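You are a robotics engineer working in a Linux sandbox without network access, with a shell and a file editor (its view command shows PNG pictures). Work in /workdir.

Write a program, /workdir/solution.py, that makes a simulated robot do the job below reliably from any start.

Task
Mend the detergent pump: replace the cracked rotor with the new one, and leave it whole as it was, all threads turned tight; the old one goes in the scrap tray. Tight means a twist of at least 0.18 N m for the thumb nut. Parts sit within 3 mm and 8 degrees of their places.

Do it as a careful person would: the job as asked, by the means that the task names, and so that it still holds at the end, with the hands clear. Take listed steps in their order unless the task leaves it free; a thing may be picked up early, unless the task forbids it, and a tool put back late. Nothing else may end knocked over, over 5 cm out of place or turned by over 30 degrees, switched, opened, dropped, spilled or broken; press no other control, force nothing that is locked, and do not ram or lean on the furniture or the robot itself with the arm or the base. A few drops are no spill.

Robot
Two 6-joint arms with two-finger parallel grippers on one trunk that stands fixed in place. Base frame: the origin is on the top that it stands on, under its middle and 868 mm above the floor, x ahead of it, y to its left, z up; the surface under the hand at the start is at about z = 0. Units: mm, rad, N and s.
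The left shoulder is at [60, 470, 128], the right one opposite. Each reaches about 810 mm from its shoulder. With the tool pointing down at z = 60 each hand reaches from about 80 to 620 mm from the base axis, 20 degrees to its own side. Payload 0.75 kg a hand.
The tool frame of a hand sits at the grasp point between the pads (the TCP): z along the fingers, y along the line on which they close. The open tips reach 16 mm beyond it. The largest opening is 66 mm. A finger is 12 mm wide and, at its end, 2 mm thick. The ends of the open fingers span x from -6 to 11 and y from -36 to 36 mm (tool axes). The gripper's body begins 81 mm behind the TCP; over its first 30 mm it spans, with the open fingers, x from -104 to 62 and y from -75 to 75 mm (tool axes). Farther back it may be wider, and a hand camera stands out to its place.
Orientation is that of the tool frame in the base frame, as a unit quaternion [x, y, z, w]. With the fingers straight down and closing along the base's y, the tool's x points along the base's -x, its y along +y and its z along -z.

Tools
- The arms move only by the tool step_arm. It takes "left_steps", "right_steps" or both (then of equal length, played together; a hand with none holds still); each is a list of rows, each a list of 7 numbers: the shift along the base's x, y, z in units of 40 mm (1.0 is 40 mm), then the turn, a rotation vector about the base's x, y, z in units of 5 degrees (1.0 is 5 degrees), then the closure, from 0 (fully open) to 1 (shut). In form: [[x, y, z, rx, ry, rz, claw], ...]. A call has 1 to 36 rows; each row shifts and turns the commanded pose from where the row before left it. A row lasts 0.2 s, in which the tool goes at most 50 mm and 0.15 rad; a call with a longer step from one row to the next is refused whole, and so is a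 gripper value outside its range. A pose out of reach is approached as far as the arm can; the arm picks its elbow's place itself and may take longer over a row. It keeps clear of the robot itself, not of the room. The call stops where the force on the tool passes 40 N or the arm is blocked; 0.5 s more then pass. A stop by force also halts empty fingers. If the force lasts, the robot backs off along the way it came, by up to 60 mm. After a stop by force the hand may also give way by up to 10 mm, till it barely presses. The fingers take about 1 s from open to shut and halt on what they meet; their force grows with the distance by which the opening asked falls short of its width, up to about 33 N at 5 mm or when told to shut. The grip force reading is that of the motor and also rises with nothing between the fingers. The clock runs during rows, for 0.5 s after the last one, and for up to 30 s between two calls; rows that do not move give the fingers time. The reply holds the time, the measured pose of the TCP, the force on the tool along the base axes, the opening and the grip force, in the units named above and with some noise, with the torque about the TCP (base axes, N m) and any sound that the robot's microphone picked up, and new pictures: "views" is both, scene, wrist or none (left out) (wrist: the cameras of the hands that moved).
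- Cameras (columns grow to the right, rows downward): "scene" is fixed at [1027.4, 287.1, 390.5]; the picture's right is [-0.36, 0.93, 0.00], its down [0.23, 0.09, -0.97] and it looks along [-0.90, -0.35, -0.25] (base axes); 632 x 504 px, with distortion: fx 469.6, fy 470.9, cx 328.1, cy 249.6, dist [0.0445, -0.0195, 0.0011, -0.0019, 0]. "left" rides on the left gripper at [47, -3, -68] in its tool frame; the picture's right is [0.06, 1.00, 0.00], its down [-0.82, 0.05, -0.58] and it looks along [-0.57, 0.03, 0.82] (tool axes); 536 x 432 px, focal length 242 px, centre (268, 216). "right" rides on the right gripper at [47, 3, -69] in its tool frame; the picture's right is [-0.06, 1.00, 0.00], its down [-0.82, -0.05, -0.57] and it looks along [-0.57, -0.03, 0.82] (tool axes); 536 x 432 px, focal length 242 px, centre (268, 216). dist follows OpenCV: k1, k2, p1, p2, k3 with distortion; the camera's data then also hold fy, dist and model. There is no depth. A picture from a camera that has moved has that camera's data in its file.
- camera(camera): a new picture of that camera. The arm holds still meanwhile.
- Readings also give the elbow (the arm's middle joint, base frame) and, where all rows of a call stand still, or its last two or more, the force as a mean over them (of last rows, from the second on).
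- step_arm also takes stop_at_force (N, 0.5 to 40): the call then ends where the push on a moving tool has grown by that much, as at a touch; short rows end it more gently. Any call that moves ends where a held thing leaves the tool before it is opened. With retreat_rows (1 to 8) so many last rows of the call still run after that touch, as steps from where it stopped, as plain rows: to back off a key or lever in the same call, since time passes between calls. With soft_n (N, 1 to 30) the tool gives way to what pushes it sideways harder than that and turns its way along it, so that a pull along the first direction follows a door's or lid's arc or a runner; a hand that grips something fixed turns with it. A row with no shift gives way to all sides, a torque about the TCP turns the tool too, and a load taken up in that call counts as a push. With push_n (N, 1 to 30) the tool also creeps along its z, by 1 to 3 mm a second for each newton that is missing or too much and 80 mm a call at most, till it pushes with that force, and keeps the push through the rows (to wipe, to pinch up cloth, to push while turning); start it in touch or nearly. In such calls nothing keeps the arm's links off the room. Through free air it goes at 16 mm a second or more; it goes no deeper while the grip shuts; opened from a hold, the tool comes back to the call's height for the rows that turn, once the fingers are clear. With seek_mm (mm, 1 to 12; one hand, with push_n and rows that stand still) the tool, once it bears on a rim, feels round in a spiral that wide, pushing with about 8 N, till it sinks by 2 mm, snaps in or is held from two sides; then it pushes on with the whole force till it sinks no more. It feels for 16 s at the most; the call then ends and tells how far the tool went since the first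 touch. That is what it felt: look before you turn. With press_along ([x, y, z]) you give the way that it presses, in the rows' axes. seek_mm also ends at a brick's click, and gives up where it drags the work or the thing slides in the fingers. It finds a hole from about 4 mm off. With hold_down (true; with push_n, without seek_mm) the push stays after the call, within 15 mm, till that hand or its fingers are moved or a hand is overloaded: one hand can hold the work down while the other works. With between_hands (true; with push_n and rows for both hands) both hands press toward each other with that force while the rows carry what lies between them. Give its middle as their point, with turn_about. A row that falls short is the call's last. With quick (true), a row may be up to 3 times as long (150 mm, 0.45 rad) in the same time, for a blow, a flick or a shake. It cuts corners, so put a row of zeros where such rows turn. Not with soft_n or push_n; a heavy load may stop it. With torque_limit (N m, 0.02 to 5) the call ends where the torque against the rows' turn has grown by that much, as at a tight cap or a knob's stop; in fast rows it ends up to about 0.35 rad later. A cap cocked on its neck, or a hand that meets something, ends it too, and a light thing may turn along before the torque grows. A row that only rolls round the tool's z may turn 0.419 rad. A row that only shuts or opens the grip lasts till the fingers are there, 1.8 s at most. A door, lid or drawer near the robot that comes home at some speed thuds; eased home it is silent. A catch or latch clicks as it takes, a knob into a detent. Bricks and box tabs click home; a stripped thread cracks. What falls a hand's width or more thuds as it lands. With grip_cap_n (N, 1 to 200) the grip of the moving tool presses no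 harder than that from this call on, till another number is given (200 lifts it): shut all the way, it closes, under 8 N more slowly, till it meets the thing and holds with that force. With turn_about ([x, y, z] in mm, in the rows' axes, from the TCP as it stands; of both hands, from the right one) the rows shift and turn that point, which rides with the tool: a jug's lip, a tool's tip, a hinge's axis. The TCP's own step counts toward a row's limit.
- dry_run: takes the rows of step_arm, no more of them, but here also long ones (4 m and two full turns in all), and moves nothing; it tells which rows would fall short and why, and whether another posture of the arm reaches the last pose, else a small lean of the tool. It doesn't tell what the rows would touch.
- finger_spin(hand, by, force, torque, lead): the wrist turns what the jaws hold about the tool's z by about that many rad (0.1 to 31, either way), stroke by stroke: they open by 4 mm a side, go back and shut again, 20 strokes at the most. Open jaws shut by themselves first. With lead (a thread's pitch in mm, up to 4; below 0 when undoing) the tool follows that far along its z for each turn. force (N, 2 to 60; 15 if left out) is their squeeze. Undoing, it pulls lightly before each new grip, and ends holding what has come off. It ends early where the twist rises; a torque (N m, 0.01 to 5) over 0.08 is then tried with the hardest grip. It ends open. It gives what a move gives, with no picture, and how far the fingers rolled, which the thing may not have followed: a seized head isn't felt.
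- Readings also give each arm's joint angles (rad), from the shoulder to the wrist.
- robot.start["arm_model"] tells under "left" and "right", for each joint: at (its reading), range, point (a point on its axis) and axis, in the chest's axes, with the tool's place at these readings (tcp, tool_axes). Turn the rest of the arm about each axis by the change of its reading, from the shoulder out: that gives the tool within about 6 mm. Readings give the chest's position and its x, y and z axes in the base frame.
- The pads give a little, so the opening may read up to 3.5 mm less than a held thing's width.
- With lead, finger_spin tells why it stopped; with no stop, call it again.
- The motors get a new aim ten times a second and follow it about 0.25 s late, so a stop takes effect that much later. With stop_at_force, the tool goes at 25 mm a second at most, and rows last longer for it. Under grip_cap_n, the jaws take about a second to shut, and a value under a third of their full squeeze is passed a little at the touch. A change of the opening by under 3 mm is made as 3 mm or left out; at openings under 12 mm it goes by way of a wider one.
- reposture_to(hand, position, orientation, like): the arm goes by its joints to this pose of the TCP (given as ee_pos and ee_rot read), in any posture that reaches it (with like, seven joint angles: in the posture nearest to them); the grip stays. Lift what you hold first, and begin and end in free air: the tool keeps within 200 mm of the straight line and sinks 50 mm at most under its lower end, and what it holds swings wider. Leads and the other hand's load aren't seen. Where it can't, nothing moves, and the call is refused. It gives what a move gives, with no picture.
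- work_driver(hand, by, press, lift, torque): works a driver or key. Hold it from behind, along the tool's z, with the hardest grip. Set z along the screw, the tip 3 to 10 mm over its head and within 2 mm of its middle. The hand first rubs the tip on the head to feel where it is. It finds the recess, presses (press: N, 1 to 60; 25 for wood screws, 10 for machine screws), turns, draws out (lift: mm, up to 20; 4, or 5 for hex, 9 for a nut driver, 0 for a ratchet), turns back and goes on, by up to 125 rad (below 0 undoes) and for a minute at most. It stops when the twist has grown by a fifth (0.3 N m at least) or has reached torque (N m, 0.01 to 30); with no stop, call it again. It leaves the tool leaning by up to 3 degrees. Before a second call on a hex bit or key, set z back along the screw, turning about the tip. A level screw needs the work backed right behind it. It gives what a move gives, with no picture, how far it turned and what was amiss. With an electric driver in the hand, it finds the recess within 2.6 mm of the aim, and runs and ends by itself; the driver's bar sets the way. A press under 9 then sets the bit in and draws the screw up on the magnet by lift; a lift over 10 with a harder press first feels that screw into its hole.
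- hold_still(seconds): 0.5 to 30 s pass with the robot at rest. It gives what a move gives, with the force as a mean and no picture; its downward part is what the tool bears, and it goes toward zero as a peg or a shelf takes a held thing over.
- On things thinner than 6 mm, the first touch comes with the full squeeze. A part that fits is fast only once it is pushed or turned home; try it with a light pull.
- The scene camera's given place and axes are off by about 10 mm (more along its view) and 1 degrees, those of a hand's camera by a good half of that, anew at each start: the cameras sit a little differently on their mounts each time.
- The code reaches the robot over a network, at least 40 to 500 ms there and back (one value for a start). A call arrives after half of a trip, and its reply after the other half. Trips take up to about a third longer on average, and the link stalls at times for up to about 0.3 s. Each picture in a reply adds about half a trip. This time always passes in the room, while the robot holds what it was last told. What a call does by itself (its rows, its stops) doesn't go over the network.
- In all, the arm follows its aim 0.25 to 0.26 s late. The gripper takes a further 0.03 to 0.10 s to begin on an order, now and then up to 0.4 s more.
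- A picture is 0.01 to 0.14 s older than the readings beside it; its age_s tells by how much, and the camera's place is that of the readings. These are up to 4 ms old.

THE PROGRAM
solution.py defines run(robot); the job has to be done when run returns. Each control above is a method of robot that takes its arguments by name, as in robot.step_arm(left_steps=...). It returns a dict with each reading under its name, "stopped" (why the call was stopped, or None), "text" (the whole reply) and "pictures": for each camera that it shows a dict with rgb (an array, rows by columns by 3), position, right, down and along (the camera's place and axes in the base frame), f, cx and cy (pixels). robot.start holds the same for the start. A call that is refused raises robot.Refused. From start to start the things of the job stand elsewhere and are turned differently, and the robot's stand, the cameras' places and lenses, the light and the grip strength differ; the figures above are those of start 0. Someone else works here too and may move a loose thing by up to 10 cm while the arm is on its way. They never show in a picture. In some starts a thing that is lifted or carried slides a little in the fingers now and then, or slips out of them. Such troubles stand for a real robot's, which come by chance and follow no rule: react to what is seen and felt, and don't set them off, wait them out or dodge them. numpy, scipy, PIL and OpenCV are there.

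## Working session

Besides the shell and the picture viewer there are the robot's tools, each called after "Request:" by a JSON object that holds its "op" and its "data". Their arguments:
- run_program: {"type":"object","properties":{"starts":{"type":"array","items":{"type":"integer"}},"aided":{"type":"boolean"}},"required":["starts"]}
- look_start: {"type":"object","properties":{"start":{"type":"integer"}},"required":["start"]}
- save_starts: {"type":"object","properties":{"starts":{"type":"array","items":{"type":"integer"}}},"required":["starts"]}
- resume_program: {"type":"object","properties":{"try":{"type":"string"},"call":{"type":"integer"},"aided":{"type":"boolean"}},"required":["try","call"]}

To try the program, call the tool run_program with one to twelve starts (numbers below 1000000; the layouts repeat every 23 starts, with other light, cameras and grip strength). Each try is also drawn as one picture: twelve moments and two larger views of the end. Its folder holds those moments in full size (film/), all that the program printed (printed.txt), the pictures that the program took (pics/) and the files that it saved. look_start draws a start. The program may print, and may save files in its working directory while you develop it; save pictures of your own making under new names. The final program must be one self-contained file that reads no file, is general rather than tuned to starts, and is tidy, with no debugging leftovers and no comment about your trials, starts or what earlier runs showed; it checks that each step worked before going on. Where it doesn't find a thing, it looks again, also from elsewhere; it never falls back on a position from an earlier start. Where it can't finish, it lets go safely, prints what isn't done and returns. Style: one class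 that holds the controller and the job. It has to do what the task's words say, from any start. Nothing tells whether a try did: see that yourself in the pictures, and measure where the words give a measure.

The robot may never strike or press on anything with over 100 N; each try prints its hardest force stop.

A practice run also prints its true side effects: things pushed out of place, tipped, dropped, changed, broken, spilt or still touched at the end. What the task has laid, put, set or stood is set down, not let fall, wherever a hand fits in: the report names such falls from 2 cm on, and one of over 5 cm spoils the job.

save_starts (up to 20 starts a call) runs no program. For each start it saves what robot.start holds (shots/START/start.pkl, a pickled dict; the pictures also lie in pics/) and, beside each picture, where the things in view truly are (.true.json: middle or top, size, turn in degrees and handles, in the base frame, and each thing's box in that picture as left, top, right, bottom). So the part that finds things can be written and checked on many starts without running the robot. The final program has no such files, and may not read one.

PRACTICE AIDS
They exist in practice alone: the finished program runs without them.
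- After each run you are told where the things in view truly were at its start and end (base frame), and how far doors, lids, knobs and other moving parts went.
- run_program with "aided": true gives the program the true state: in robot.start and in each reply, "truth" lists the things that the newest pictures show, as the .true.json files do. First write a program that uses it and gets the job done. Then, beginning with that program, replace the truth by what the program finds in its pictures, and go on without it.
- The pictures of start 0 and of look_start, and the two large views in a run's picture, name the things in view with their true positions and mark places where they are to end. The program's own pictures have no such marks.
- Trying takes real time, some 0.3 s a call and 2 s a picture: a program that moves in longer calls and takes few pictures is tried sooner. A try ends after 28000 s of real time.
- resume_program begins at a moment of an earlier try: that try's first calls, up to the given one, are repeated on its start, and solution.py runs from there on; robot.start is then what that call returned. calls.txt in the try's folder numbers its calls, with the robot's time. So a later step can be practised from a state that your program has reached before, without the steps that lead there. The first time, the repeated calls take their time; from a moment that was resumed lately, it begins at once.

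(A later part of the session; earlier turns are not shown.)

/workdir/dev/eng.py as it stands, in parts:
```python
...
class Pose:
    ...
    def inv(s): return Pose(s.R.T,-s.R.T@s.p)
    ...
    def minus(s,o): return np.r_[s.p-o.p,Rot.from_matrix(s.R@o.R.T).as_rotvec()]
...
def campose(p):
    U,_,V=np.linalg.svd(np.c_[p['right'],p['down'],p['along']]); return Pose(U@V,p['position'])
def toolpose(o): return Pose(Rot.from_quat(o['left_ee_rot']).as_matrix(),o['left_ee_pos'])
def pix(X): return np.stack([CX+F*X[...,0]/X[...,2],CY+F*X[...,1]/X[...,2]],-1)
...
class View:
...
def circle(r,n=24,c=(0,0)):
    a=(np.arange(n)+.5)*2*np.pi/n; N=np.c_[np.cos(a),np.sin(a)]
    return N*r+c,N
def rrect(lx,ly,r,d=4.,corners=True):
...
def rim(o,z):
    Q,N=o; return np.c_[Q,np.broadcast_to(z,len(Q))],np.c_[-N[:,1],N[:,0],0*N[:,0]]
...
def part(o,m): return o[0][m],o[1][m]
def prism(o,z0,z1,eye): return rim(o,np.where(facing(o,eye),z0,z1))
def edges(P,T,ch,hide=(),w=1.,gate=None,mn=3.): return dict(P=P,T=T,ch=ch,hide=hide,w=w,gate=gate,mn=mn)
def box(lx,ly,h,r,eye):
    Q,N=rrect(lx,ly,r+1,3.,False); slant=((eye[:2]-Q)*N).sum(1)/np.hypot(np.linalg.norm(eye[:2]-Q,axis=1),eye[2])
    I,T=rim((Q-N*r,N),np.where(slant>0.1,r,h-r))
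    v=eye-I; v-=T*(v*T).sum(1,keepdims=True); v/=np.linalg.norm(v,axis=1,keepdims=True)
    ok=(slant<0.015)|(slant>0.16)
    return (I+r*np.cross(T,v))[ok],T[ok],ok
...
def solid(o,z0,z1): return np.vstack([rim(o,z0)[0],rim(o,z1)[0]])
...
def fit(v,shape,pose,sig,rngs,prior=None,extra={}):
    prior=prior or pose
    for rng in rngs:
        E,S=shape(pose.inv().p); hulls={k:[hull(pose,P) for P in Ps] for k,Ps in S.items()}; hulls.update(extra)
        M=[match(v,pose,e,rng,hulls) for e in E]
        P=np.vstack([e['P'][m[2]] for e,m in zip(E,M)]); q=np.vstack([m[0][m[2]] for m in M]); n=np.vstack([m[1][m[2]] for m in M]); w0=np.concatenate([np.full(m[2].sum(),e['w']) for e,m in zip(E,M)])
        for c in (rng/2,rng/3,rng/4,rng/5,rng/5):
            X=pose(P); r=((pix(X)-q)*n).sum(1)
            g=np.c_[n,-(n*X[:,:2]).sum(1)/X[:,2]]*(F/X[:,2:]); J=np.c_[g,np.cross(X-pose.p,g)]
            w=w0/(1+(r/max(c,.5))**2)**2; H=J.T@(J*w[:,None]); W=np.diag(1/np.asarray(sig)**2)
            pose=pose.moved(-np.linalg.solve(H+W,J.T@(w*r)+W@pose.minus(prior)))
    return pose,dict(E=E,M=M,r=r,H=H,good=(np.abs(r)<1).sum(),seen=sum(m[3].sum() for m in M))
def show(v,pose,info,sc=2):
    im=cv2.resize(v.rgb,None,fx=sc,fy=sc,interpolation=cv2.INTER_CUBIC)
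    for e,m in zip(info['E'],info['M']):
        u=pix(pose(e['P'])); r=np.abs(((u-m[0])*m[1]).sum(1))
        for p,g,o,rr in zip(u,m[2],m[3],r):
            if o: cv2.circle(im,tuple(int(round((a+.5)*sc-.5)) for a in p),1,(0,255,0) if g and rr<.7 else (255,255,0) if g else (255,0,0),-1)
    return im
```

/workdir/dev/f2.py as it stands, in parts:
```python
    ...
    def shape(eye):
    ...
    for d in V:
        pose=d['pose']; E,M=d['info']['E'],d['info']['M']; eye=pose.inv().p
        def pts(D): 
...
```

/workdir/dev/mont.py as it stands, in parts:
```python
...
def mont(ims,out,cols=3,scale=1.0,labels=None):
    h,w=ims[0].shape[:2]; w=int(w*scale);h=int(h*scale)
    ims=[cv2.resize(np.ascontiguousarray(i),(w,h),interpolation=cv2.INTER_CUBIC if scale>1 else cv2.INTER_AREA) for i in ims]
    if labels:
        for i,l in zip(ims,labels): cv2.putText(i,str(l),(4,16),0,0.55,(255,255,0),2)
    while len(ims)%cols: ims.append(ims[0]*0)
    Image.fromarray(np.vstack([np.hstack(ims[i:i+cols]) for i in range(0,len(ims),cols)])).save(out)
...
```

```bash
cd /workdir; python3 - <<'E'
s=open('dev/eng.py').read()
s=s.replace("E,S=shape(pose.inv().p);","eye=pose.inv().p; E,S=shape(eye);").replace("dict(E=E,M=M,","dict(eye=eye,E=E,M=M,")
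open('dev/eng.py','w').write(s)
s=open('dev/f2.py').read()
s=s.replace("eye=pose.inv().p","eye=d['info']['eye']")
open('dev/f2.py','w').write(s)
E
time python3 dev/f2.py
```

```text
{'lx': 89.63, 'ly': 119.65, 'h': 50.37, 'r': 4.34, 'ro': 27.82, 'ri': 24.0, 'zr': 63.62, 'rp': 6.84, 'zp': 63.98, 'sh': 3.71, 'zs': 60.79, 'rt': 2.08, 'zt': 82.08, 'cx': 56.27, 'cy': 110.02, 'cr': 12.48, 'hole': 3.36, 'knob': 6.98, 'lugx': 12.04, 'lugy': 81.98, 'lugz': 3.19, 'nut': 11.7}
2 [-0.6  0.3 -1.1] [ 1.77 -0.98  0.15] 157 193
4 [-2.   0.8 -0.7] [ 2.08 -0.67 -0.22] 201 219
6 [-1.3  1.1 -1.2] [ 1.75 -1.23 -0.37] 97 176
8 [-1.1  0.9 -1.3] [ 1.67 -1.3  -0.55] 77 137
10 [-1.2  0.4 -1.4] [ 1.65 -1.12 -0.51] 92 170
12 [-1.1  1.5 -0.9] [ 1.78 -0.86 -0.45] 108 185
14 [-0.3  4.1 -0.8] [ 1.72 -1.02 -0.48] 132 206
16 [ 2.5  4.8 -1.3] [ 1.51 -1.26 -0.53] 217 241
18 [ 2.4  4.5 -0.8] [ 1.62 -1.34 -0.39] 226 247
22 [-1.9  0.9 -0.9] [ 1.71 -1.77 -0.38] 89 142
24 [ 2.9 -2.5 -1.4] [ 1.46 -0.77 -0.25] 195 214
26 [-1.3  0.  -1.3] [ 1.41 -1.35 -0.08] 94 155
18 [ 2.1  4.9 -1.3] [ 1.54 -1.26 -0.47] 218 246
49 [ 2.1  4.9 -1.5] [ 1.51 -1.27 -0.42] 205 235
51 [-1.   0.7 -1.4] [ 1.78 -0.99 -0.39] 157 194
55 [-1.1  0.6 -1.6] [ 1.79 -0.92 -0.53] 133 186
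60 [-1.4  1.  -1.3] [ 1.66 -0.95 -0.64] 97 187
66 [-1.3  1.2 -1.1] [ 1.77 -1.04 -0.51] 132 210
68 [-1.1  1.1 -1.1] [ 1.77 -1.06 -0.4 ] 153 212
70 [-1.7  0.8 -1.3] [ 1.88 -0.82 -0.36] 185 202
72 [ 1.7  4.5 -1.3] [ 1.67 -1.24 -0.41] 151 246
74 [ 6.3  1.3 -1.5] [ 1.24 -0.81 -0.31] 134 252
real	0m10.507s
user	0m10.369s
sys	0m0.280s
```

View /workdir/pics/m.png

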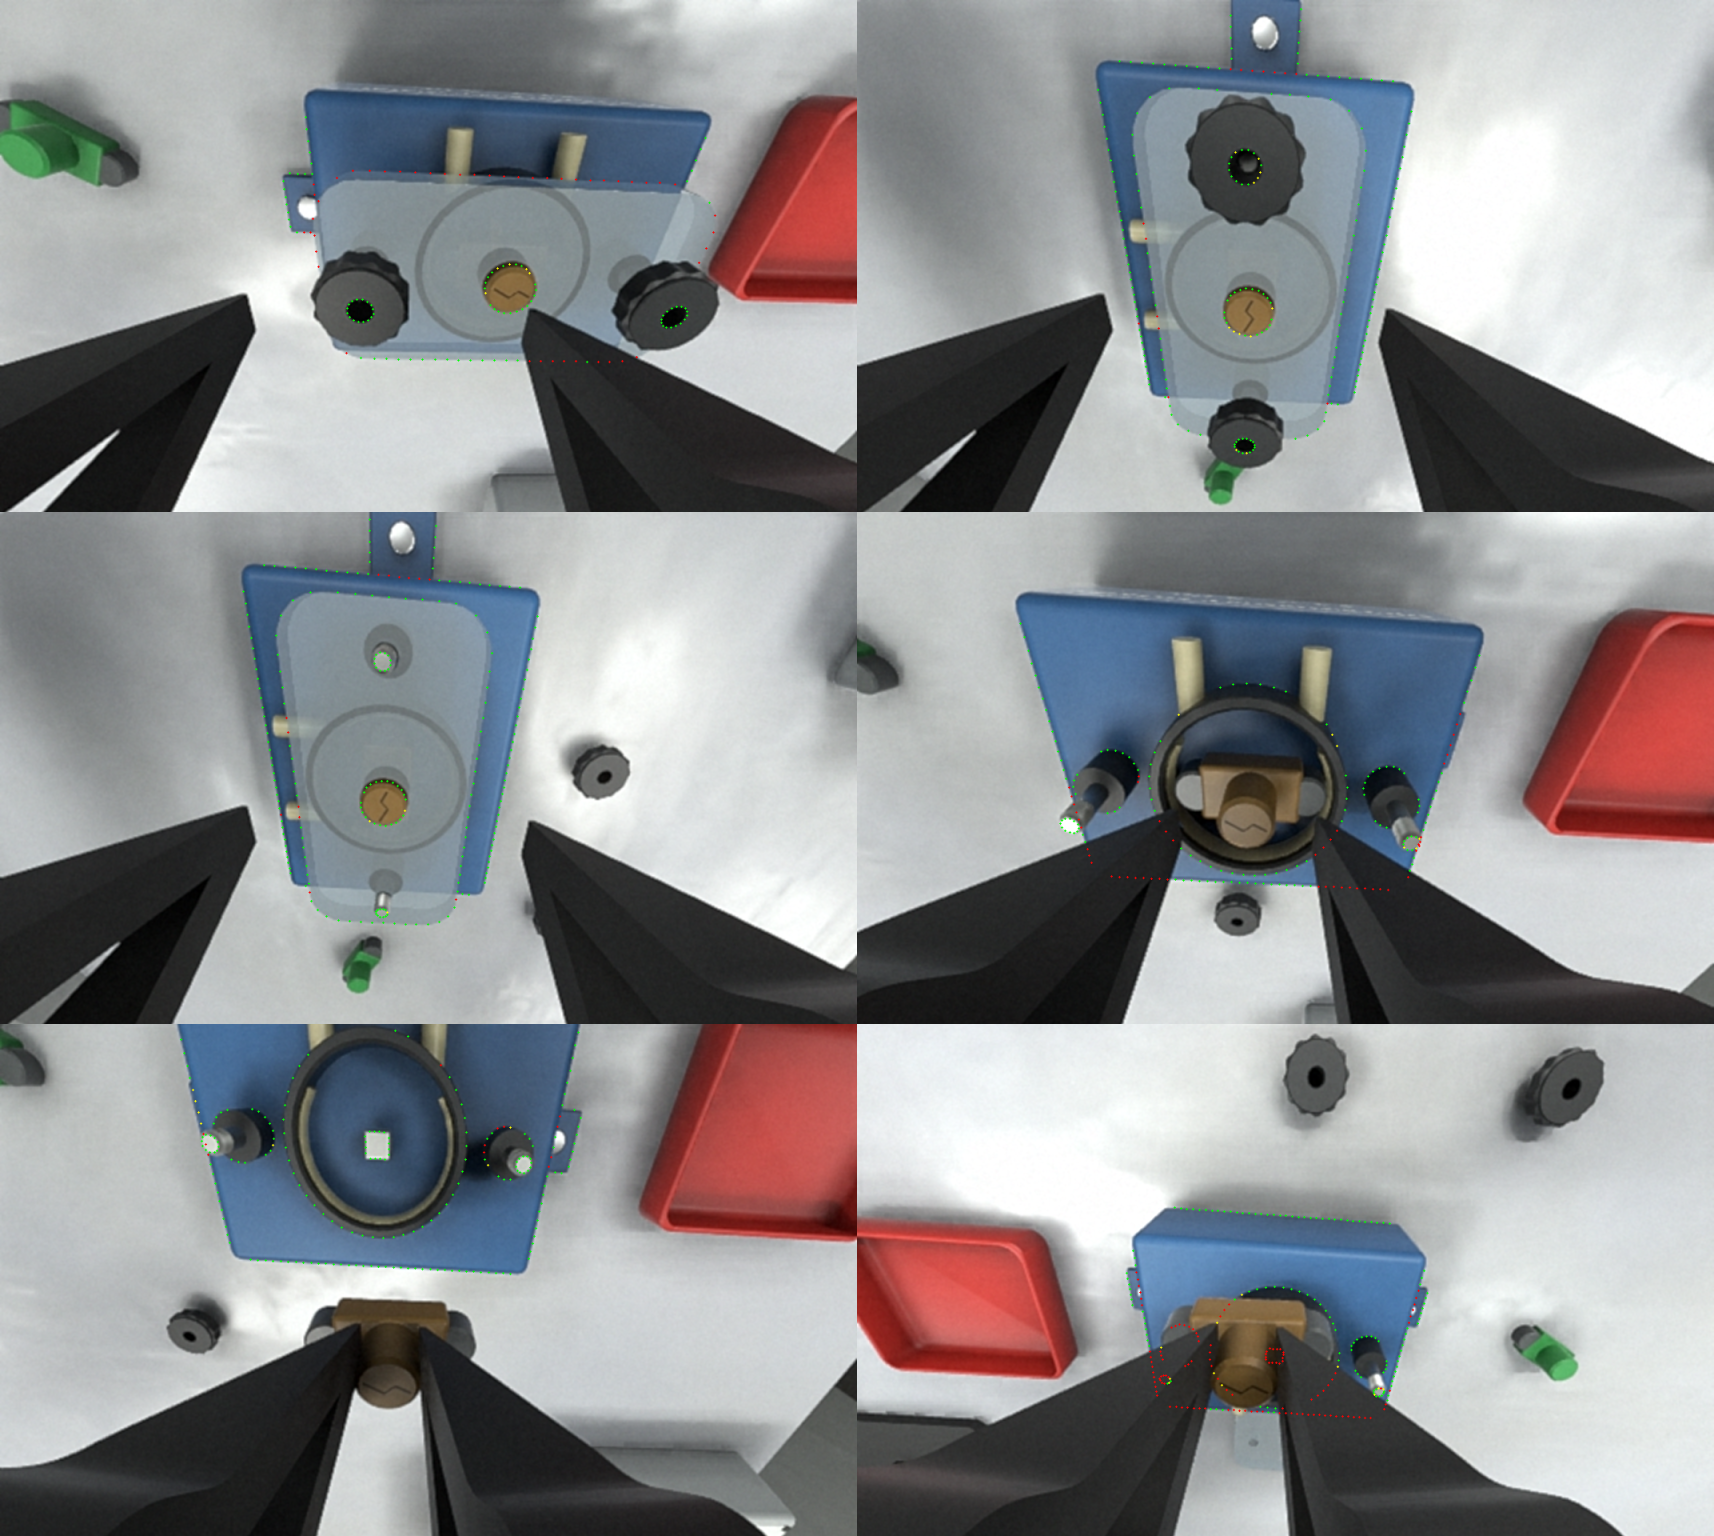

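```bash
cd /workdir; cat dev/e6.py; python3 - <<'E'
import pickle,numpy as np
L=pickle.load(open('runs/009_start2/log.pkl','rb'))
for i,d in enumerate(L):
    print(i,d['tag'],list(d.get('pictures',{}).keys()),d.get('left_ee_pos'),d.get('left_width'),end=' | ')
print(L[0]['truth'])
E
```

```text
def run(robot):
    x=X(robot); K=Kin(robot.start)
    try:
        P=np.array(x.truth['pump cover']['centre']); P[2]=0
        def at(a,z,f=0,s=0,t=0):
            r=yaw(a,t); x.go(P+(0,0,z)+Rot.from_euler('z',a,degrees=True).apply([f,s,0]),r,step=45,hold=1); x.pic()
        at(0,260,50); at(0,150,10); at(45,150,10); at(90,150,10); at(-90,150,10); at(-135,150,10); at(-180,150,10)
        at(-180,130,-80); at(-90,130,-90);at(-90,130,0,70); at(0,130,-70); at(0,130,10,-70); at(0,120,0,0)
        x.go(claw=0.6); x.pic()
        x.go(P+(0,0,130))
        q=K.ik(x.cp,x.cr.as_matrix(),np.array(x.last['left_joint angles'])[J6]); p0,R0,_=K.fk(q)
        for d in [1]*6+[-1]*12+[1]*10:
            q=q+d*0.005; p,R,_=K.fk(q); x.go(p,Rot.from_matrix(R),hold=0,tag='sweep')
        rng=np.random.default_rng(0)
        for k in range(6):
            q=K.ik(P+(0,0,140)+rng.uniform(-20,20,3),yaw(0).as_matrix(),q); p,R,_=K.fk(q); x.go(p,Rot.from_matrix(R),hold=0,tag='jump')
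            rows=[]; pp,RR=p,R
            amps=[[20,20,-16,-16,12,12,-8,-8,4,4,0],[24,-21,18,-15,12,-9,6,-3,0]][k%2]
            for a in amps:
                p1,R1,_=K.fk(q+a*0.001*np.array([.7,1,-1,1,.7,1])); rows.append([float(v) for v in np.r_[(p1-pp)/40,Rot.from_matrix(R1@RR.T).as_rotvec(degrees=True)/5,x.claw]]); pp,RR=p1,R1
            x.rec('dither',robot.step_arm(left_steps=rows))
    finally: x.save()
0 start ['scene', 'right', 'left'] [252.5, 334.5, 369.9] 66.0 | 1 go [] [366.2, 319.7, 261.4] 66.0 | 2 pic ['left'] None None | 3 go [] [329.7, 322.5, 146.1] 66.0 | 4 pic ['left'] None None | 5 go [] [326.4, 326.6, 147.2] 66.0 | 6 pic ['left'] None None | 7 go [] [319.0, 331.5, 147.5] 66.0 | 8 pic ['left'] None None | 9 go [] [316.7, 313.4, 147.2] 66.0 | 10 pic ['left'] None None | 11 go [] [312.7, 314.2, 147.0] 66.0 | 12 pic ['left'] None None | 13 go [] [308.2, 318.8, 146.9] 66.0 | 14 pic ['left'] None None | 15 go [] [392.0, 323.0, 124.9] 66.0 | 16 pic ['left'] None None | 17 go [] [319.1, 410.0, 128.9] 66.0 | 18 pic ['left'] None None | 19 go [] [383.1, 326.5, 127.1] 66.0 | 20 pic ['left'] None None | 21 go [] [248.7, 321.6, 129.2] 66.0 | 22 pic ['left'] None None | 23 go [] [325.0, 251.7, 128.7] 66.0 | 24 pic ['left'] None None | 25 go [] [315.5, 316.1, 118.6] 66.0 | 26 pic ['left'] None None | 27 go [] [315.4, 316.6, 118.4] 25.9 | 28 pic ['left'] None None | 29 go [] [311.9, 318.9, 124.1] 25.9 | 30 sweep [] [310.9, 319.7, 124.2] 25.9 | 31 sweep [] [310.3, 319.7, 124.5] 25.9 | 32 sweep [] [307.2, 319.8, 122.2] 25.9 | 33 sweep [] [303.5, 318.5, 121.6] 25.9 | 34 sweep [] [300.0, 318.3, 118.5] 25.9 | 35 sweep [] [296.7, 318.2, 115.3] 25.9 | 36 sweep [] [297.4, 317.8, 115.2] 25.9 | 37 sweep [] [298.7, 318.6, 115.6] 25.9 | 38 sweep [] [302.3, 319.4, 116.6] 25.9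 | 39 sweep [] [307.2, 319.7, 118.8] 25.9 | 40 sweep [] [308.3, 320.6, 119.1] 25.9 | 41 sweep [] [311.5, 322.1, 122.0] 25.9 | 42 sweep [] [316.2, 322.4, 126.0] 25.9 | 43 sweep [] [318.3, 323.0, 128.6] 25.9 | 44 sweep [] [322.1, 323.3, 132.5] 25.9 | 45 sweep [] [325.8, 324.5, 135.0] 25.9 | 46 sweep [] [329.1, 324.8, 138.1] 25.9 | 47 sweep [] [333.0, 325.5, 141.1] 25.9 | 48 sweep [] [332.6, 326.0, 141.2] 25.9 | 49 sweep [] [330.6, 325.8, 140.9] 25.9 | 50 sweep [] [329.3, 325.3, 140.3] 25.9 | 51 sweep [] [325.9, 324.2, 137.4] 25.9 | 52 sweep [] [322.5, 323.2, 134.0] 25.9 | 53 sweep [] [318.8, 322.9, 131.8] 25.9 | 54 sweep [] [315.4, 321.3, 128.9] 25.9 | 55 sweep [] [312.2, 321.4, 125.9] 25.9 | 56 sweep [] [308.2, 320.5, 123.1] 25.9 | 57 sweep [] [305.3, 319.3, 120.4] 25.9 | 58 jump [] [316.9, 314.6, 118.5] 25.9 | 59 dither [] [319.9, 313.1, 118.5] 25.9 | 60 jump [] [297.6, 330.4, 151.4] 25.9 | 61 dither [] [295.2, 333.6, 154.2] 25.9 | 62 jump [] [315.3, 329.6, 139.6] 25.9 | 63 dither [] [320.5, 332.2, 140.2] 25.9 | 64 jump [] [333.7, 331.6, 124.7] 25.9 | 65 dither [] [333.5, 333.9, 115.9] 25.9 | 66 jump [] [328.9, 305.5, 143.5] 25.9 | 67 dither [] [329.5, 304.4, 146.2] 25.9 | 68 jump [] [305.2, 334.2, 139.0] 25.9 | 69 dither [] [303.2, 336.7, 140.2] 25.9 | [{'name': 'new rotor', 'centre': [342.0, 42.0, 14.0], 'size': [44.0, 17.0, 28.0], 'yaw': -177.0, 'tilt': 0, 'foot_top_z': [0.0, 28.0]}, {'name': 'pump cover', 'centre': [320.0, 320.0, 69.0], 'size': [110.0, 56.0, 10.0], 'yaw': -90.0, 'tilt': 0, 'foot_top_z': [64.0, 74.0]}, {'name': 'thumb nut', 'centre': [320.0, 362.0, 82.0], 'size': [26.0, 26.0, 16.0], 'yaw': -90.0, 'tilt': 0, 'foot_top_z': [74.0, 90.0]}, {'name': 'thumb nut', 'centre': [320.0, 278.0, 82.0], 'size': [26.0, 26.0, 16.0], 'yaw': -90.0, 'tilt': 0, 'foot_top_z':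 [74.0, 90.0]}, {'name': 'cracked rotor', 'centre': [320.0, 320.0, 64.0], 'size': [44.0, 17.0, 28.0], 'yaw': -90.0, 'tilt': 0, 'foot_top_z': [50.0, 78.0]}, {'name': 'scrap tray', 'top': [380.0, 201.0, 4.0], 'size': [94.0, 74.0], 'yaw': -175.0}, {'name': 'large wooden board', 'centre': [604.0, -313.0, 6.0], 'size': [574.0, 449.0, 12.0], 'yaw': -90.0, 'tilt': 0, 'foot_top_z': [0.0, 12.0]}, {'name': 'scrap tray', 'centre': [380.0, 201.0, 13.0], 'size': [100.0, 80.0, 25.0], 'yaw': -175.0, 'tilt': 0, 'foot_top_z': [0.0, 25.0]}, {'name': 'fork', 'centre': [590.0, -171.0, 25.0], 'size': [171.0, 23.0, 20.0], 'yaw': 68.0, 'tilt': 4, 'foot_top_z': [12.0, 39.0]}, {'name': 'red stop button', 'centre': [559.0, 387.0, 68.0], 'handles': [[559.0, 387.0, 74.0]], 'moves': 'slides', 'axis': [0.0, 0.0, -1.0], 'now': -0.0, 'shut_open': [0.0, 4.0]}, {'name': 'green wash button', 'centre': [559.0, 429.0, 68.0], 'handles': [[559.0, 429.0, 74.0]], 'moves': 'slides', 'axis': [0.0, 0.0, -1.0], 'now': -0.0, 'shut_open': [0.0, 4.0]}, {'name': 'fork', 'centre': [641.0, -152.0, 22.0], 'size': [178.0, 24.0, 20.0], 'yaw': 144.0, 'tilt': 1, 'foot_top_z': [12.0, 32.0]}, {'name': 'belt switch', 'centre': [559.0, 485.0, 73.0], 'handles': [[559.0, 485.0, 81.0]], 'moves': 'turns', 'axis': [0.0, 0.0, -1.0], 'pivot': [559.0, 485.0, 63.0], 'now': 0.0, 'shut_open': [0.0, 50.0]}]
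```

```bash
cd /workdir; cat > dev/shapes.py <<'E'
from eng import *
FING=dict(x1=9.05,x2=-1.65,y=0.1,ax=0.19,ay=0.47,cx=-0.365,cy=0.097)
def fingers(w,D=FING):
    def shape(eye):
        E=[];S={'finger':[]}
        for s in(-1,1):
            c1=np.array([D['x1'],s*(w/2+D['y']),16]); c2=np.array([D['x2'],s*(w/2+D['y']),16])
            a=np.array([D['ax'],s*D['ay'],-1]); c=np.array([D['cx'],s*D['cy'],-1])
            for P,T in((c1+np.linspace(2,24,12)[:,None]*a,a),(c1+np.linspace(.2,.8,7)[:,None]*(c2-c1),c1-c2),(c2+np.linspace(2,24,12)[:,None]*c,-c)):
                E.append(edges(P,np.tile(T/np.linalg.norm(T)*SG*s,(len(P),1)),'dark',mn=6))
            S['finger'].append(np.array([c1,c2,c1+60*a,c2+60*c]))
        return E,S
    return shape
SG=1
def pump(cover,nuts,rotor):
    def shape(eye):
        E=[];S={}
        P,T,ok=box(89.7,119.7,50.3,4.2,eye); S['lug']=[solid(rrect(24,164,1),0,3)]
        E.append(edges(P,T,'lowred',('cover','nut','hand'),gate='blue'))
        S['box']=[solid(rrect(90,120,2),0,50)]
        o=rrect(24,164,1,3.,False); o=part(o,np.abs(o[0][:,1])>62); E.append(edges(*prism(o,0,3.1,eye),'lowred',('cover','nut','box','hand'),gate='blue'))
        if cover:
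            o=rrect(56.2,110,12.4); S['cover']=[solid(o,64,74)]
            E.append(edges(*prism(o,64,74,eye),'warm',('nut','hand'),mn=4))
            E.append(edges(*prism(o,64,74,eye),'lowred',('nut','box','lug','hand'),mn=4))
            E.append(edges(*prism(circle(7),74,78,eye),'warm',('nut','hand')))
            S['nut']=[solid(circle(13,c=(0,y)),77,90) for y in nuts]
            for y in nuts:
                E.append(edges(*rim(circle(3.35,16,(0,y)),90),'dark',('hand',)))
        else:
            S['stud']=[solid(circle(3,c=(0,y)),64,83) for y in(-42,42)]; S['tube']=[solid((rrect(30,7,1)[0]+(-28,y),rrect(30,7,1)[1]),53,60) for y in(-14,14)]
            if rotor: S['rotor']=[solid(circle(7),60,78)]
            E.append(edges(*prism(circle(27.85,48),50.3,63.7,eye),'warm',('stud','tube','rotor','hand')))
            for y in(-42,42):
                E.append(edges(*prism(circle(6.85,20,(0,y)),50.3,64,eye),'warm',('stud','hand')))
            if not rotor: E.append(edges(*rim(rrect(7.45,7.45,.7,1.5,False),60.7),'red',('hand',)))
        for y in(-42,42):
            if y not in nuts: E.append(edges(*rim(circle(2.1,12,(0,y)),82.1),'bright',('hand',),w=0.3))
        return E,S
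    return shape
E
cat > dev/g1.py <<'E'
import sys; sys.path.insert(0,'dev')
import shapes; from shapes import *; from mont import mont
ims=[]
for st in(2,6,9,23):
    L=pickle.load(open(f'runs/009_start{st}/log.pkl','rb'))
    for i in (0,2,16,22,28):
        p=L[i]['pictures']['left']; o=L[max(i-1,0)]; ct=toolpose(o).inv()*campose(p); v=View(p)
        pose,info=fit(v,fingers(o['left_width']),ct.inv(),np.r_[[10]*3,[.01]*3],(35,25,16,10,5,3,2))
        d=pose.inv().minus(ct)
        print(st,i,np.round(pose.inv().p,1),np.round(d[:3],1),np.round(np.degrees(d[3:]),2),info['good'],info['seen'],np.round(pix(pose([[3.7,0,16]])),1))
        if i in(0,16,28): ims.append(show(v,pose,info))
mont(ims,'pics/m.png',3,0.55)
E
python3 dev/g1.py
```

```text
2 0 [ 55.9   1.  -49.8] [ 8.3  5.2 18.6] [ 0.09 -0.03 -0.07] 8 62 [[255.  229.3]]
2 2 [ 39.3   5.  -67.5] [-8.2  9.1  0.5] [ 0.    0.01 -0.02] 3 62 [[247.9 163.2]]
2 16 [ 64.1  -4.5 -63.2] [17.5 -2.7  5.1] [-0.01  0.   -0.01] 14 62 [[269.7 225.2]]
2 22 [ 65.    2.  -71.5] [17.5  5.8 -3.5] [-0.02  0.01  0.01] 6 62 [[254.8 215. ]]
2 28 [ 46.9  -3.3 -66.6] [-0.8  0.9  1.5] [-0.    0.   -0.01] 6 62 [[269. 184.]]
6 0 [ 41.1 -10.2 -60.4] [-6.4 -8.4  7.9] [-0.01  0.01  0.04] 6 62 [[290.2 178.5]]
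6 2 [ 47.    5.  -38.3] [-0.6  6.2 29.8] [ 0.05  0.   -0.09] 4 60 [[241.3 229.3]]
6 16 [ 60.2  -6.9 -60.3] [13.6 -3.1  7.8] [0.01 0.02 0.01] 15 62 [[276.5 222.4]]
6 22 [ 63.3  -5.7 -64.9] [15.2 -4.2  3.3] [-0.02 -0.01  0.06] 16 62 [[272.7 221. ]]
6 28 [ 50.9   1.7 -66.4] [3.4 3.2 2.1] [ 0.03  0.04 -0.02] 6 62 [[255.8 192.8]]
9 0 [ 51.3   3.1 -84. ] [  5.9   5.  -15.8] [ 0.01  0.03 -0.01] 11 62 [[254.  174.1]]
9 2 [ 45.5   6.8 -43.2] [ 0.2  8.4 24.9] [ 0.02  0.01 -0.08] 6 60 [[235.9 214.7]]
9 16 [ 58.2  -8.8 -55.7] [ 9.2 -5.4 12.7] [-0.07  0.05  0.08] 13 62 [[282.3 225.9]]
9 22 [ 60.   -4.4 -61.2] [14.3 -2.4  6.8] [ 0.05  0.   -0.01] 16 62 [[269.9 220.1]]
9 28 [ 40.2  -2.4 -56.6] [-5.5 -0.8 11.6] [ 0.03 -0.   -0.02] 2 62 [[268.  179.7]]
23 0 [ 45.2 -11.1 -67.5] [-3.1 -8.8  0.8] [-0.01  0.    0.04] 3 62 [[290.2 180.2]]
23 2 [ 69.9  -3.  -74.7] [21.7 -0.6 -6.4] [-0.13 -0.01  0.14] 9 62 [[265.3 219.7]]
23 16 [ 53.7  -3.3 -82.4] [  7.7   0.3 -13.8] [ 0.02 -0.02 -0.04] 5 62 [[267.5 180.7]]
23 22 [ 67.7  -0.6 -72.9] [19.3  1.7 -4.8] [ 0.08 -0.01 -0.08] 19 62 [[260.5 218.1]]
23 28 [ 48.8   5.9 -79.1] [  0.6   8.2 -10.8] [ 0.  0. -0.] 5 62 [[247.6 173.6]]
```

```bash
cd /workdir; sed -i 's/^SG=1/SG=-1/' dev/shapes.py; python3 dev/g1.py
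```

```text
2 0 [ 44.9  -0.9 -62.9] [-2.7  3.3  5.4] [-0.08  0.26  0.29] 44 62 [[262.7 184.7]]
2 2 [ 45.2  -0.7 -63.8] [-2.3  3.4  4.2] [-0.22  0.21  0.36] 60 62 [[262.5 183.9]]
2 16 [ 45.2  -0.6 -63.8] [-1.4  1.2  4.5] [-0.26  0.12  0.49] 57 62 [[262.4 183.6]]
2 22 [ 45.   -0.9 -63.7] [-2.5  2.9  4.3] [-0.27  0.24  0.35] 59 62 [[262.9 184. ]]
2 28 [ 44.9  -0.7 -63.2] [-2.8  3.4  4.9] [-0.05  0.21  0.12] 54 62 [[262.5 183.9]]
6 0 [ 46.7  -5.  -61.8] [-0.8 -3.2  6.5] [ 0.11  0.02 -0.22] 62 62 [[274.1 190.2]]
6 2 [ 46.7  -4.9 -61.7] [-0.9 -3.6  6.4] [ 0.08 -0.01 -0.14] 62 62 [[274.  190.2]]
6 16 [ 46.7  -5.  -61.8] [ 0.1 -1.2  6.4] [ 0.14 -0.   -0.25] 62 62 [[274.  190.2]]
6 22 [ 46.7  -5.  -61.5] [-1.4 -3.6  6.7] [ 0.1   0.06 -0.23] 62 62 [[274.1 190.3]]
6 28 [ 46.7  -4.9 -62.4] [-0.8 -3.5  6.1] [ 0.16  0.13 -0.17] 56 62 [[273.9 189.8]]
9 0 [ 47.1  -0.8 -73.6] [ 1.7  1.1 -5.4] [-0.32  0.04  0.67] 29 62 [[262.8 176.2]]
9 2 [ 41.   -5.6 -57.4] [-4.3 -3.9 10.6] [ 0.17  0.14 -0.06] 59 62 [[277.3 182. ]]
9 16 [ 40.9  -5.5 -57.4] [-8.  -2.2 11. ] [ 0.13  0.12 -0.16] 62 62 [[277.4 182.2]]
9 22 [ 40.9  -5.7 -57.3] [-4.8 -3.7 10.7] [ 0.12  0.15 -0.13] 62 62 [[277.6 182.2]]
9 28 [ 41.3  -5.7 -58.3] [-4.4 -4.1  9.9] [ 0.06  0.15 -0.06] 57 62 [[277.5 181.5]]
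23 0 [ 49.3  -4.  -77.1] [ 1.  -1.7 -8.8] [-0.17  0.09  0.33] 47 62 [[270.7 177.9]]
23 2 [ 49.5  -4.  -77.4] [ 1.3 -1.6 -9.2] [-0.13  0.09  0.28] 59 62 [[270.4 177.7]]
23 16 [ 49.3  -4.6 -77.3] [ 3.3 -1.  -8.8] [-0.14  0.16  0.11] 51 62 [[270.8 177.8]]
23 22 [ 49.2  -4.2 -77. ] [ 0.8 -1.9 -8.9] [-0.13  0.12  0.24] 51 62 [[270.9 178. ]]
23 28 [ 49.2  -4.3 -77.4] [ 1.1 -2.  -9.2] [-0.22 -0.01  0.11] 54 62 [[270.7 177.5]]
```

View /workdir/pics/m.png

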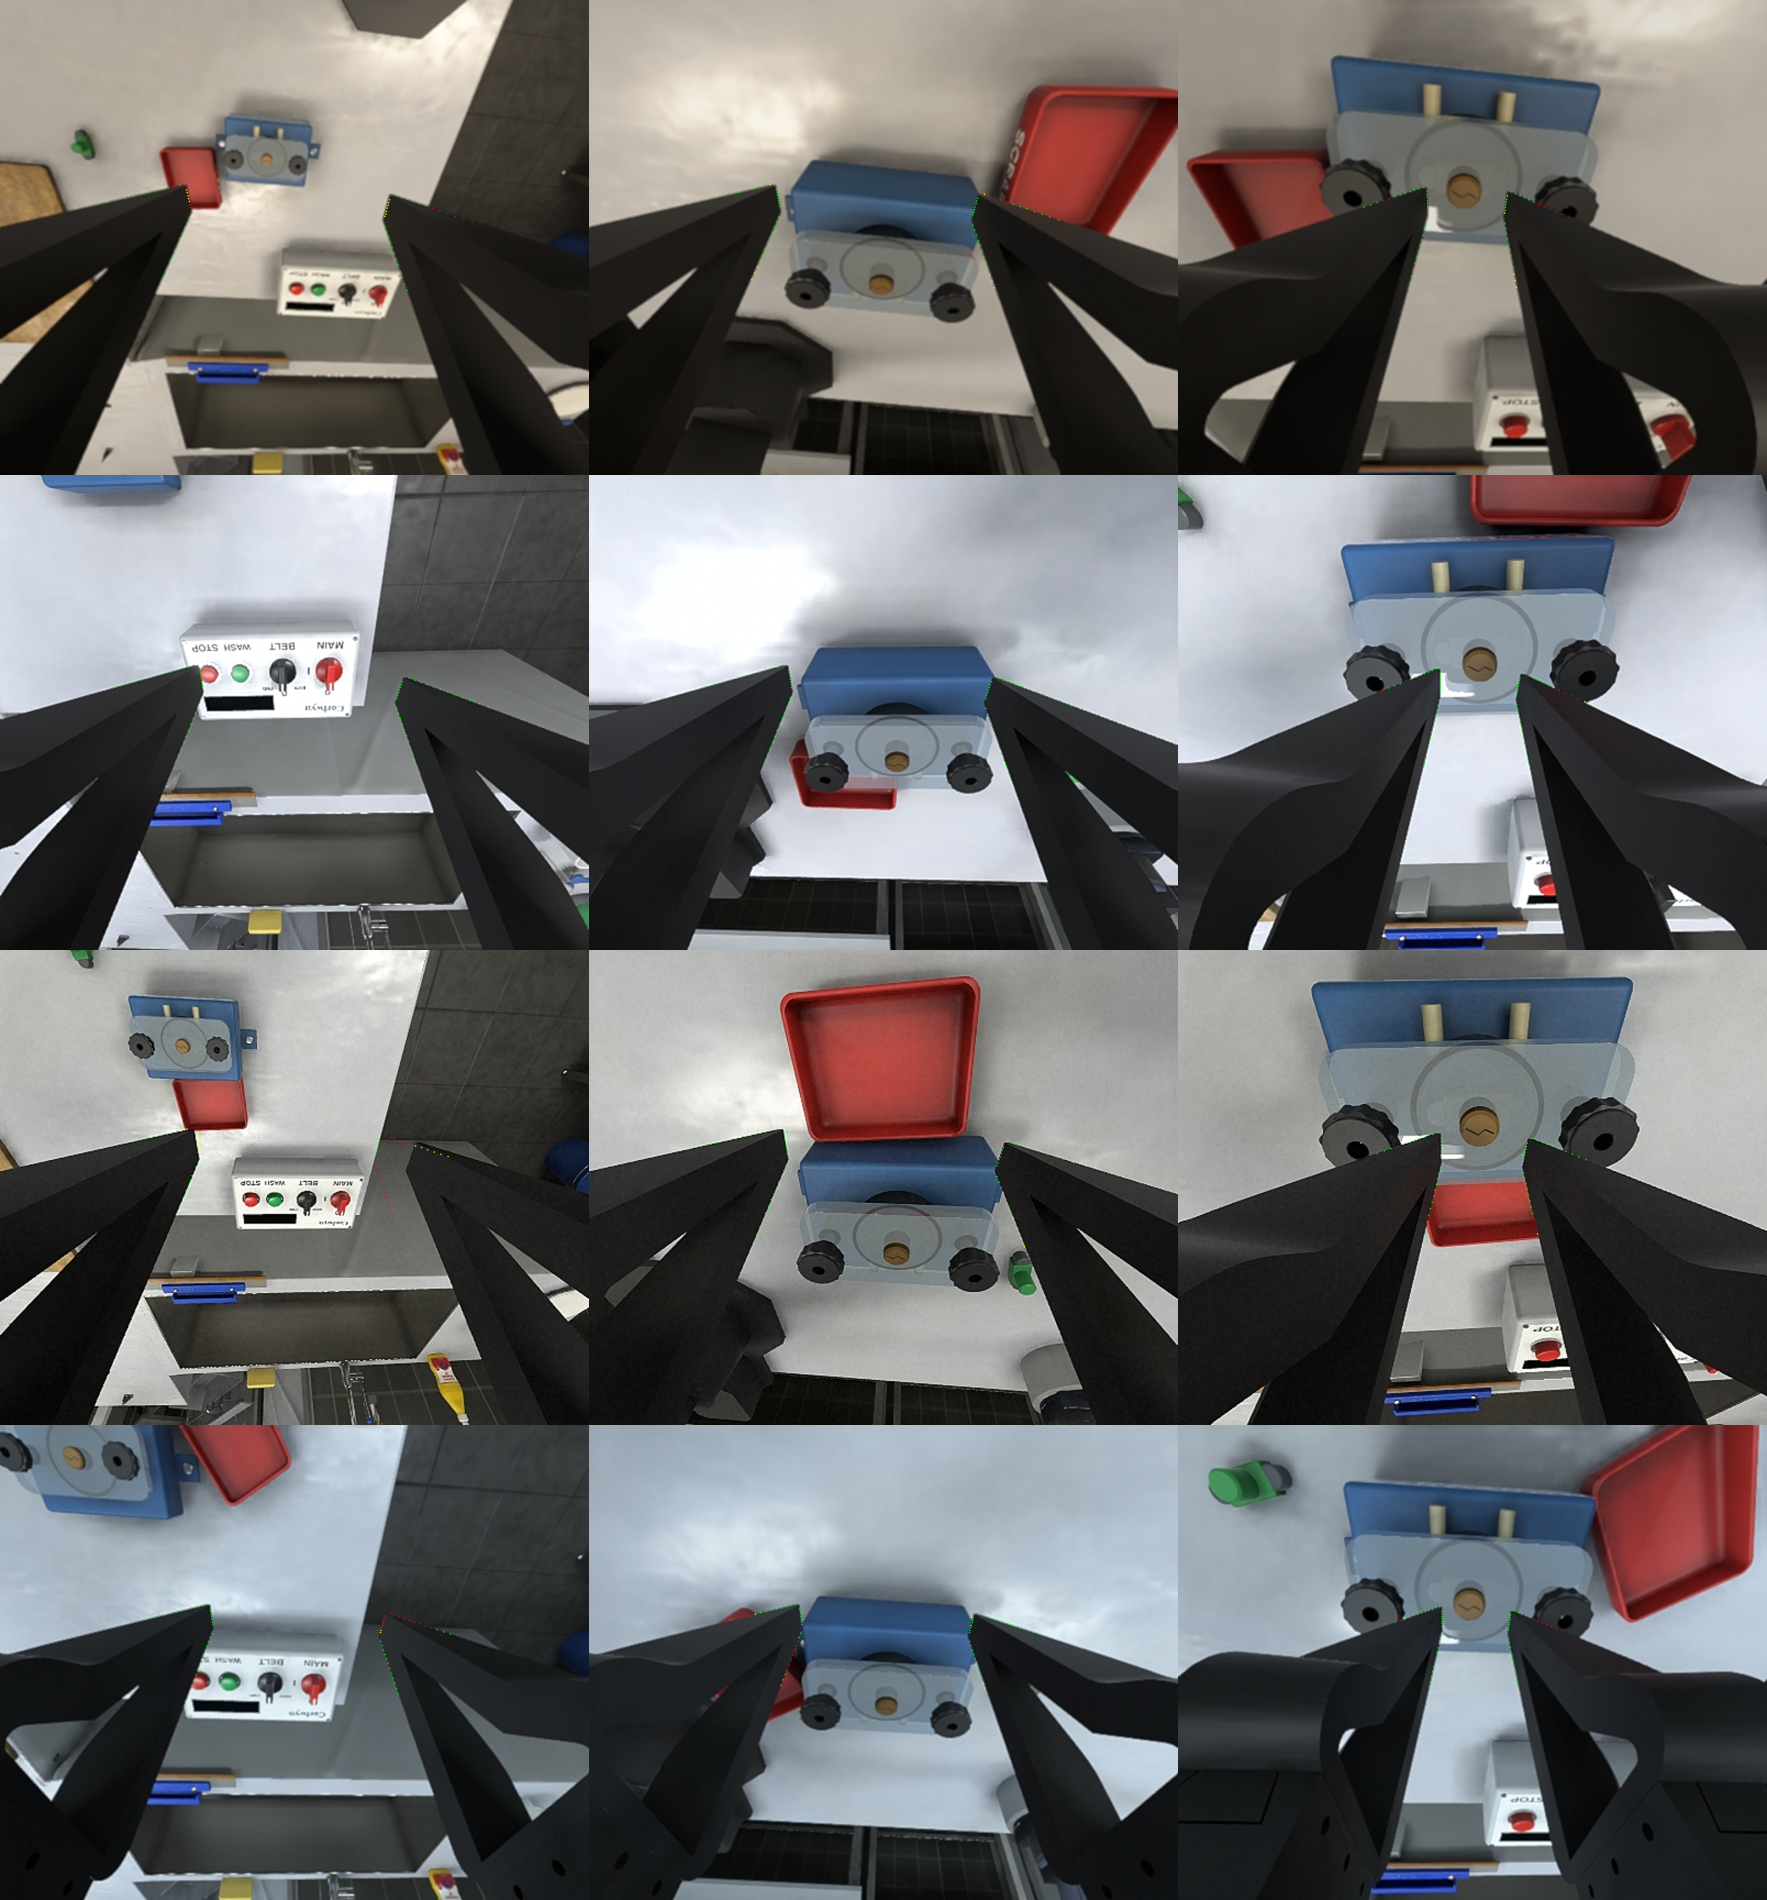

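```bash
cd /workdir; cat > dev/g2.py <<'E'
import sys; sys.path.insert(0,'dev')
from shapes import *
for st in(2,6,9,23):
    L=pickle.load(open(f'runs/009_start{st}/log.pkl','rb'))
    p=L[0]['pictures']['left']; print({k:v for k,v in p.items() if k not in('rgb','position','right','down','along')})
    for i in (0,2,4,6,8,10,12,14,16,22,28):
        p=L[i]['pictures']['left']; o=L[max(i-1,0)]; ct=toolpose(o).inv()*campose(p)
        print(st,i,np.round(ct.p,1),np.round(Rot.from_matrix(ct.R).as_rotvec(degrees=True),2))
for st in range(25):
    S=pickle.load(open(f'shots/{st}/start.pkl','rb')); p=S['pictures']['left']; ct=toolpose(S).inv()*campose(p)
    print(st,p['f'],p['cx'],p['cy'],p['rgb'].shape,np.round(ct.p,1),np.round(Rot.from_matrix(ct.R).as_rotvec(degrees=True),2))
E
python3 dev/g2.py
```

```text
{'f': 241.6, 'cx': 268.0, 'cy': 216.0, 'age_s': 0.025}
2 0 [ 47.7  -4.1 -68.4] [-28.19 -26.31  83.6 ]
2 2 [ 47.5  -4.1 -68. ] [-28.13 -26.43  83.67]
2 4 [ 47.9  -4.  -68. ] [-28.01 -26.4   83.68]
2 6 [ 48.2  -3.5 -68.4] [-28.04 -26.32  83.66]
2 8 [ 48.5  -2.2 -68.3] [-28.19 -26.41  83.55]
2 10 [ 45.9  -3.4 -67.8] [-27.96 -26.55  83.61]
2 12 [ 45.5  -2.2 -68.1] [-28.01 -26.57  83.67]
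2 14 [ 46.5  -1.9 -68.3] [-28.09 -26.47  83.64]
2 16 [ 46.6  -1.8 -68.3] [-28.04 -26.45  83.62]
2 22 [ 47.5  -3.8 -68. ] [-28.02 -26.42  83.62]
2 28 [ 47.7  -4.1 -68.1] [-28.13 -26.4   83.55]
{'f': 241.6, 'cx': 268.0, 'cy': 216.0, 'age_s': 0.017}
6 0 [ 47.5  -1.8 -68.3] [-28.08 -26.43  83.64]
6 2 [ 47.6  -1.2 -68.1] [-27.97 -26.46  83.58]
6 4 [ 47.8  -1.4 -68.3] [-27.98 -26.55  83.62]
6 6 [ 46.3  -1.2 -68.2] [-28.12 -26.54  83.63]
6 8 [ 45.6  -2.  -68.2] [-28.32 -26.51  83.55]
6 10 [ 48.7  -3.4 -68.1] [-28.04 -26.45  83.67]
6 12 [ 48.  -4. -68.] [-28.14 -26.45  83.72]
6 14 [ 46.3  -4.2 -68.4] [-28.01 -26.31  83.66]
6 16 [ 46.6  -3.8 -68.2] [-28.07 -26.4   83.67]
6 22 [ 48.   -1.4 -68.2] [-28.08 -26.51  83.59]
6 28 [ 47.5  -1.5 -68.5] [-28.13 -26.41  83.61]
{'f': 241.6, 'cx': 268.0, 'cy': 216.0, 'age_s': 0.015}
9 0 [ 45.5  -1.9 -68.2] [-28.13 -26.41  83.65]
9 2 [ 45.3  -1.7 -68. ] [-28.21 -26.38  83.63]
9 4 [ 45.8  -1.9 -68.1] [-28.22 -26.44  83.69]
9 6 [ 45.   -2.9 -68.3] [-28.05 -26.4   83.66]
9 8 [ 45.8  -4.2 -68. ] [-28.17 -26.45  83.61]
9 10 [ 47.9  -1.4 -68.2] [-28.05 -26.41  83.69]
9 12 [ 48.8  -2.4 -68. ] [-27.92 -26.44  83.51]
9 14 [ 48.5  -3.8 -68.1] [-28.01 -26.51  83.56]
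9 16 [ 49.   -3.4 -68.4] [-28.04 -26.4   83.72]
9 22 [ 45.7  -2.  -68. ] [-28.18 -26.38  83.64]
9 28 [ 45.7  -1.6 -68.2] [-28.18 -26.46  83.57]
{'f': 241.6, 'cx': 268.0, 'cy': 216.0, 'age_s': 0.024}
23 0 [ 48.3  -2.3 -68.4] [-28.02 -26.48  83.56]
23 2 [ 48.1  -2.4 -68.2] [-28.1  -26.49  83.59]
23 4 [ 48.2  -2.3 -68.4] [-27.99 -26.44  83.49]
23 6 [ 47.8  -1.4 -68.4] [-27.86 -26.28  83.64]
23 8 [ 46.5  -1.6 -68.2] [-28.08 -26.43  83.59]
23 10 [ 47.6  -3.9 -68.4] [-28.14 -26.58  83.56]
23 12 [ 46.3  -3.9 -68.4] [-28.09 -26.45  83.57]
23 14 [ 45.8  -3.4 -68.3] [-28.22 -26.45  83.67]
23 16 [ 46.1  -3.6 -68.6] [-28.24 -26.38  83.62]
23 22 [ 48.3  -2.3 -68.1] [-28.04 -26.45  83.54]
23 28 [ 48.2  -2.3 -68.2] [-27.97 -26.39  83.53]
0 241.6 268.0 216.0 (432, 536, 3) [ 48.3  -3.7 -68.2] [-28.05 -26.45  83.61]
1 241.6 268.0 216.0 (432, 536, 3) [ 46.7  -4.2 -68.6] [-28.09 -26.53  83.65]
2 241.6 268.0 216.0 (432, 536, 3) [ 47.7  -4.1 -68.4] [-28.19 -26.31  83.6 ]
3 241.6 268.0 216.0 (432, 536, 3) [ 47.4  -1.3 -68.3] [-28.26 -26.44  83.73]
4 241.6 268.0 216.0 (432, 536, 3) [ 48.9  -2.7 -67.7] [-28.11 -26.32  83.63]
5 241.6 268.0 216.0 (432, 536, 3) [ 46.4  -4.1 -68.4] [-28.06 -26.5   83.56]
6 241.6 268.0 216.0 (432, 536, 3) [ 47.5  -1.8 -68.3] [-28.08 -26.43  83.64]
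7 241.6 268.0 216.0 (432, 536, 3) [ 47.1  -1.  -68.2] [-28.07 -26.43  83.61]
8 241.6 268.0 216.0 (432, 536, 3) [ 46.1  -4.3 -68. ] [-28.15 -26.49  83.64]
9 241.6 268.0 216.0 (432, 536, 3) [ 45.5  -1.9 -68.2] [-28.13 -26.41  83.65]
10 241.6 268.0 216.0 (432, 536, 3) [ 46.7  -1.7 -64.9] [-28.09 -26.6   83.74]
11 241.6 268.0 216.0 (432, 536, 3) [ 46.4  -1.8 -68.4] [-28.07 -26.4   83.46]
12 241.6 268.0 216.0 (432, 536, 3) [ 46.4  -1.8 -68.5] [-28.11 -26.48  83.61]
13 241.6 268.0 216.0 (432, 536, 3) [ 44.   -1.3 -64.8] [-28.08 -26.5   83.61]
14 241.6 268.0 216.0 (432, 536, 3) [ 46.   -3.5 -68.2] [-28.03 -26.53  83.65]
15 241.6 268.0 216.0 (432, 536, 3) [ 46.4  -1.4 -68.3] [-28.13 -26.28  83.61]
16 241.6 268.0 216.0 (432, 536, 3) [ 46.4  -3.7 -68. ] [-28.01 -26.53  83.72]
17 241.6 268.0 216.0 (432, 536, 3) [ 48.6  -4.1 -68.3] [-28.16 -26.45  83.65]
18 241.6 268.0 216.0 (432, 536, 3) [ 46.1  -2.  -68.1] [-28.15 -26.51  83.71]
19 241.6 268.0 216.0 (432, 536, 3) [ 45.8  -3.6 -68.1] [-28.06 -26.45  83.68]
20 241.6 268.0 216.0 (432, 536, 3) [ 46.8  -5.  -68.3] [-28.23 -26.4   83.55]
21 241.6 268.0 216.0 (432, 536, 3) [ 46.   -4.2 -68.4] [-28.14 -26.52  83.56]
22 241.6 268.0 216.0 (432, 536, 3) [ 48.7  -2.5 -68. ] [-28.19 -26.32  83.62]
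23 241.6 268.0 216.0 (432, 536, 3) [ 48.3  -2.3 -68.4] [-28.02 -26.48  83.56]
24 241.6 268.0 216.0 (432, 536, 3) [ 48.1  -3.7 -68.4] [-28.09 -26.44  83.68]
```

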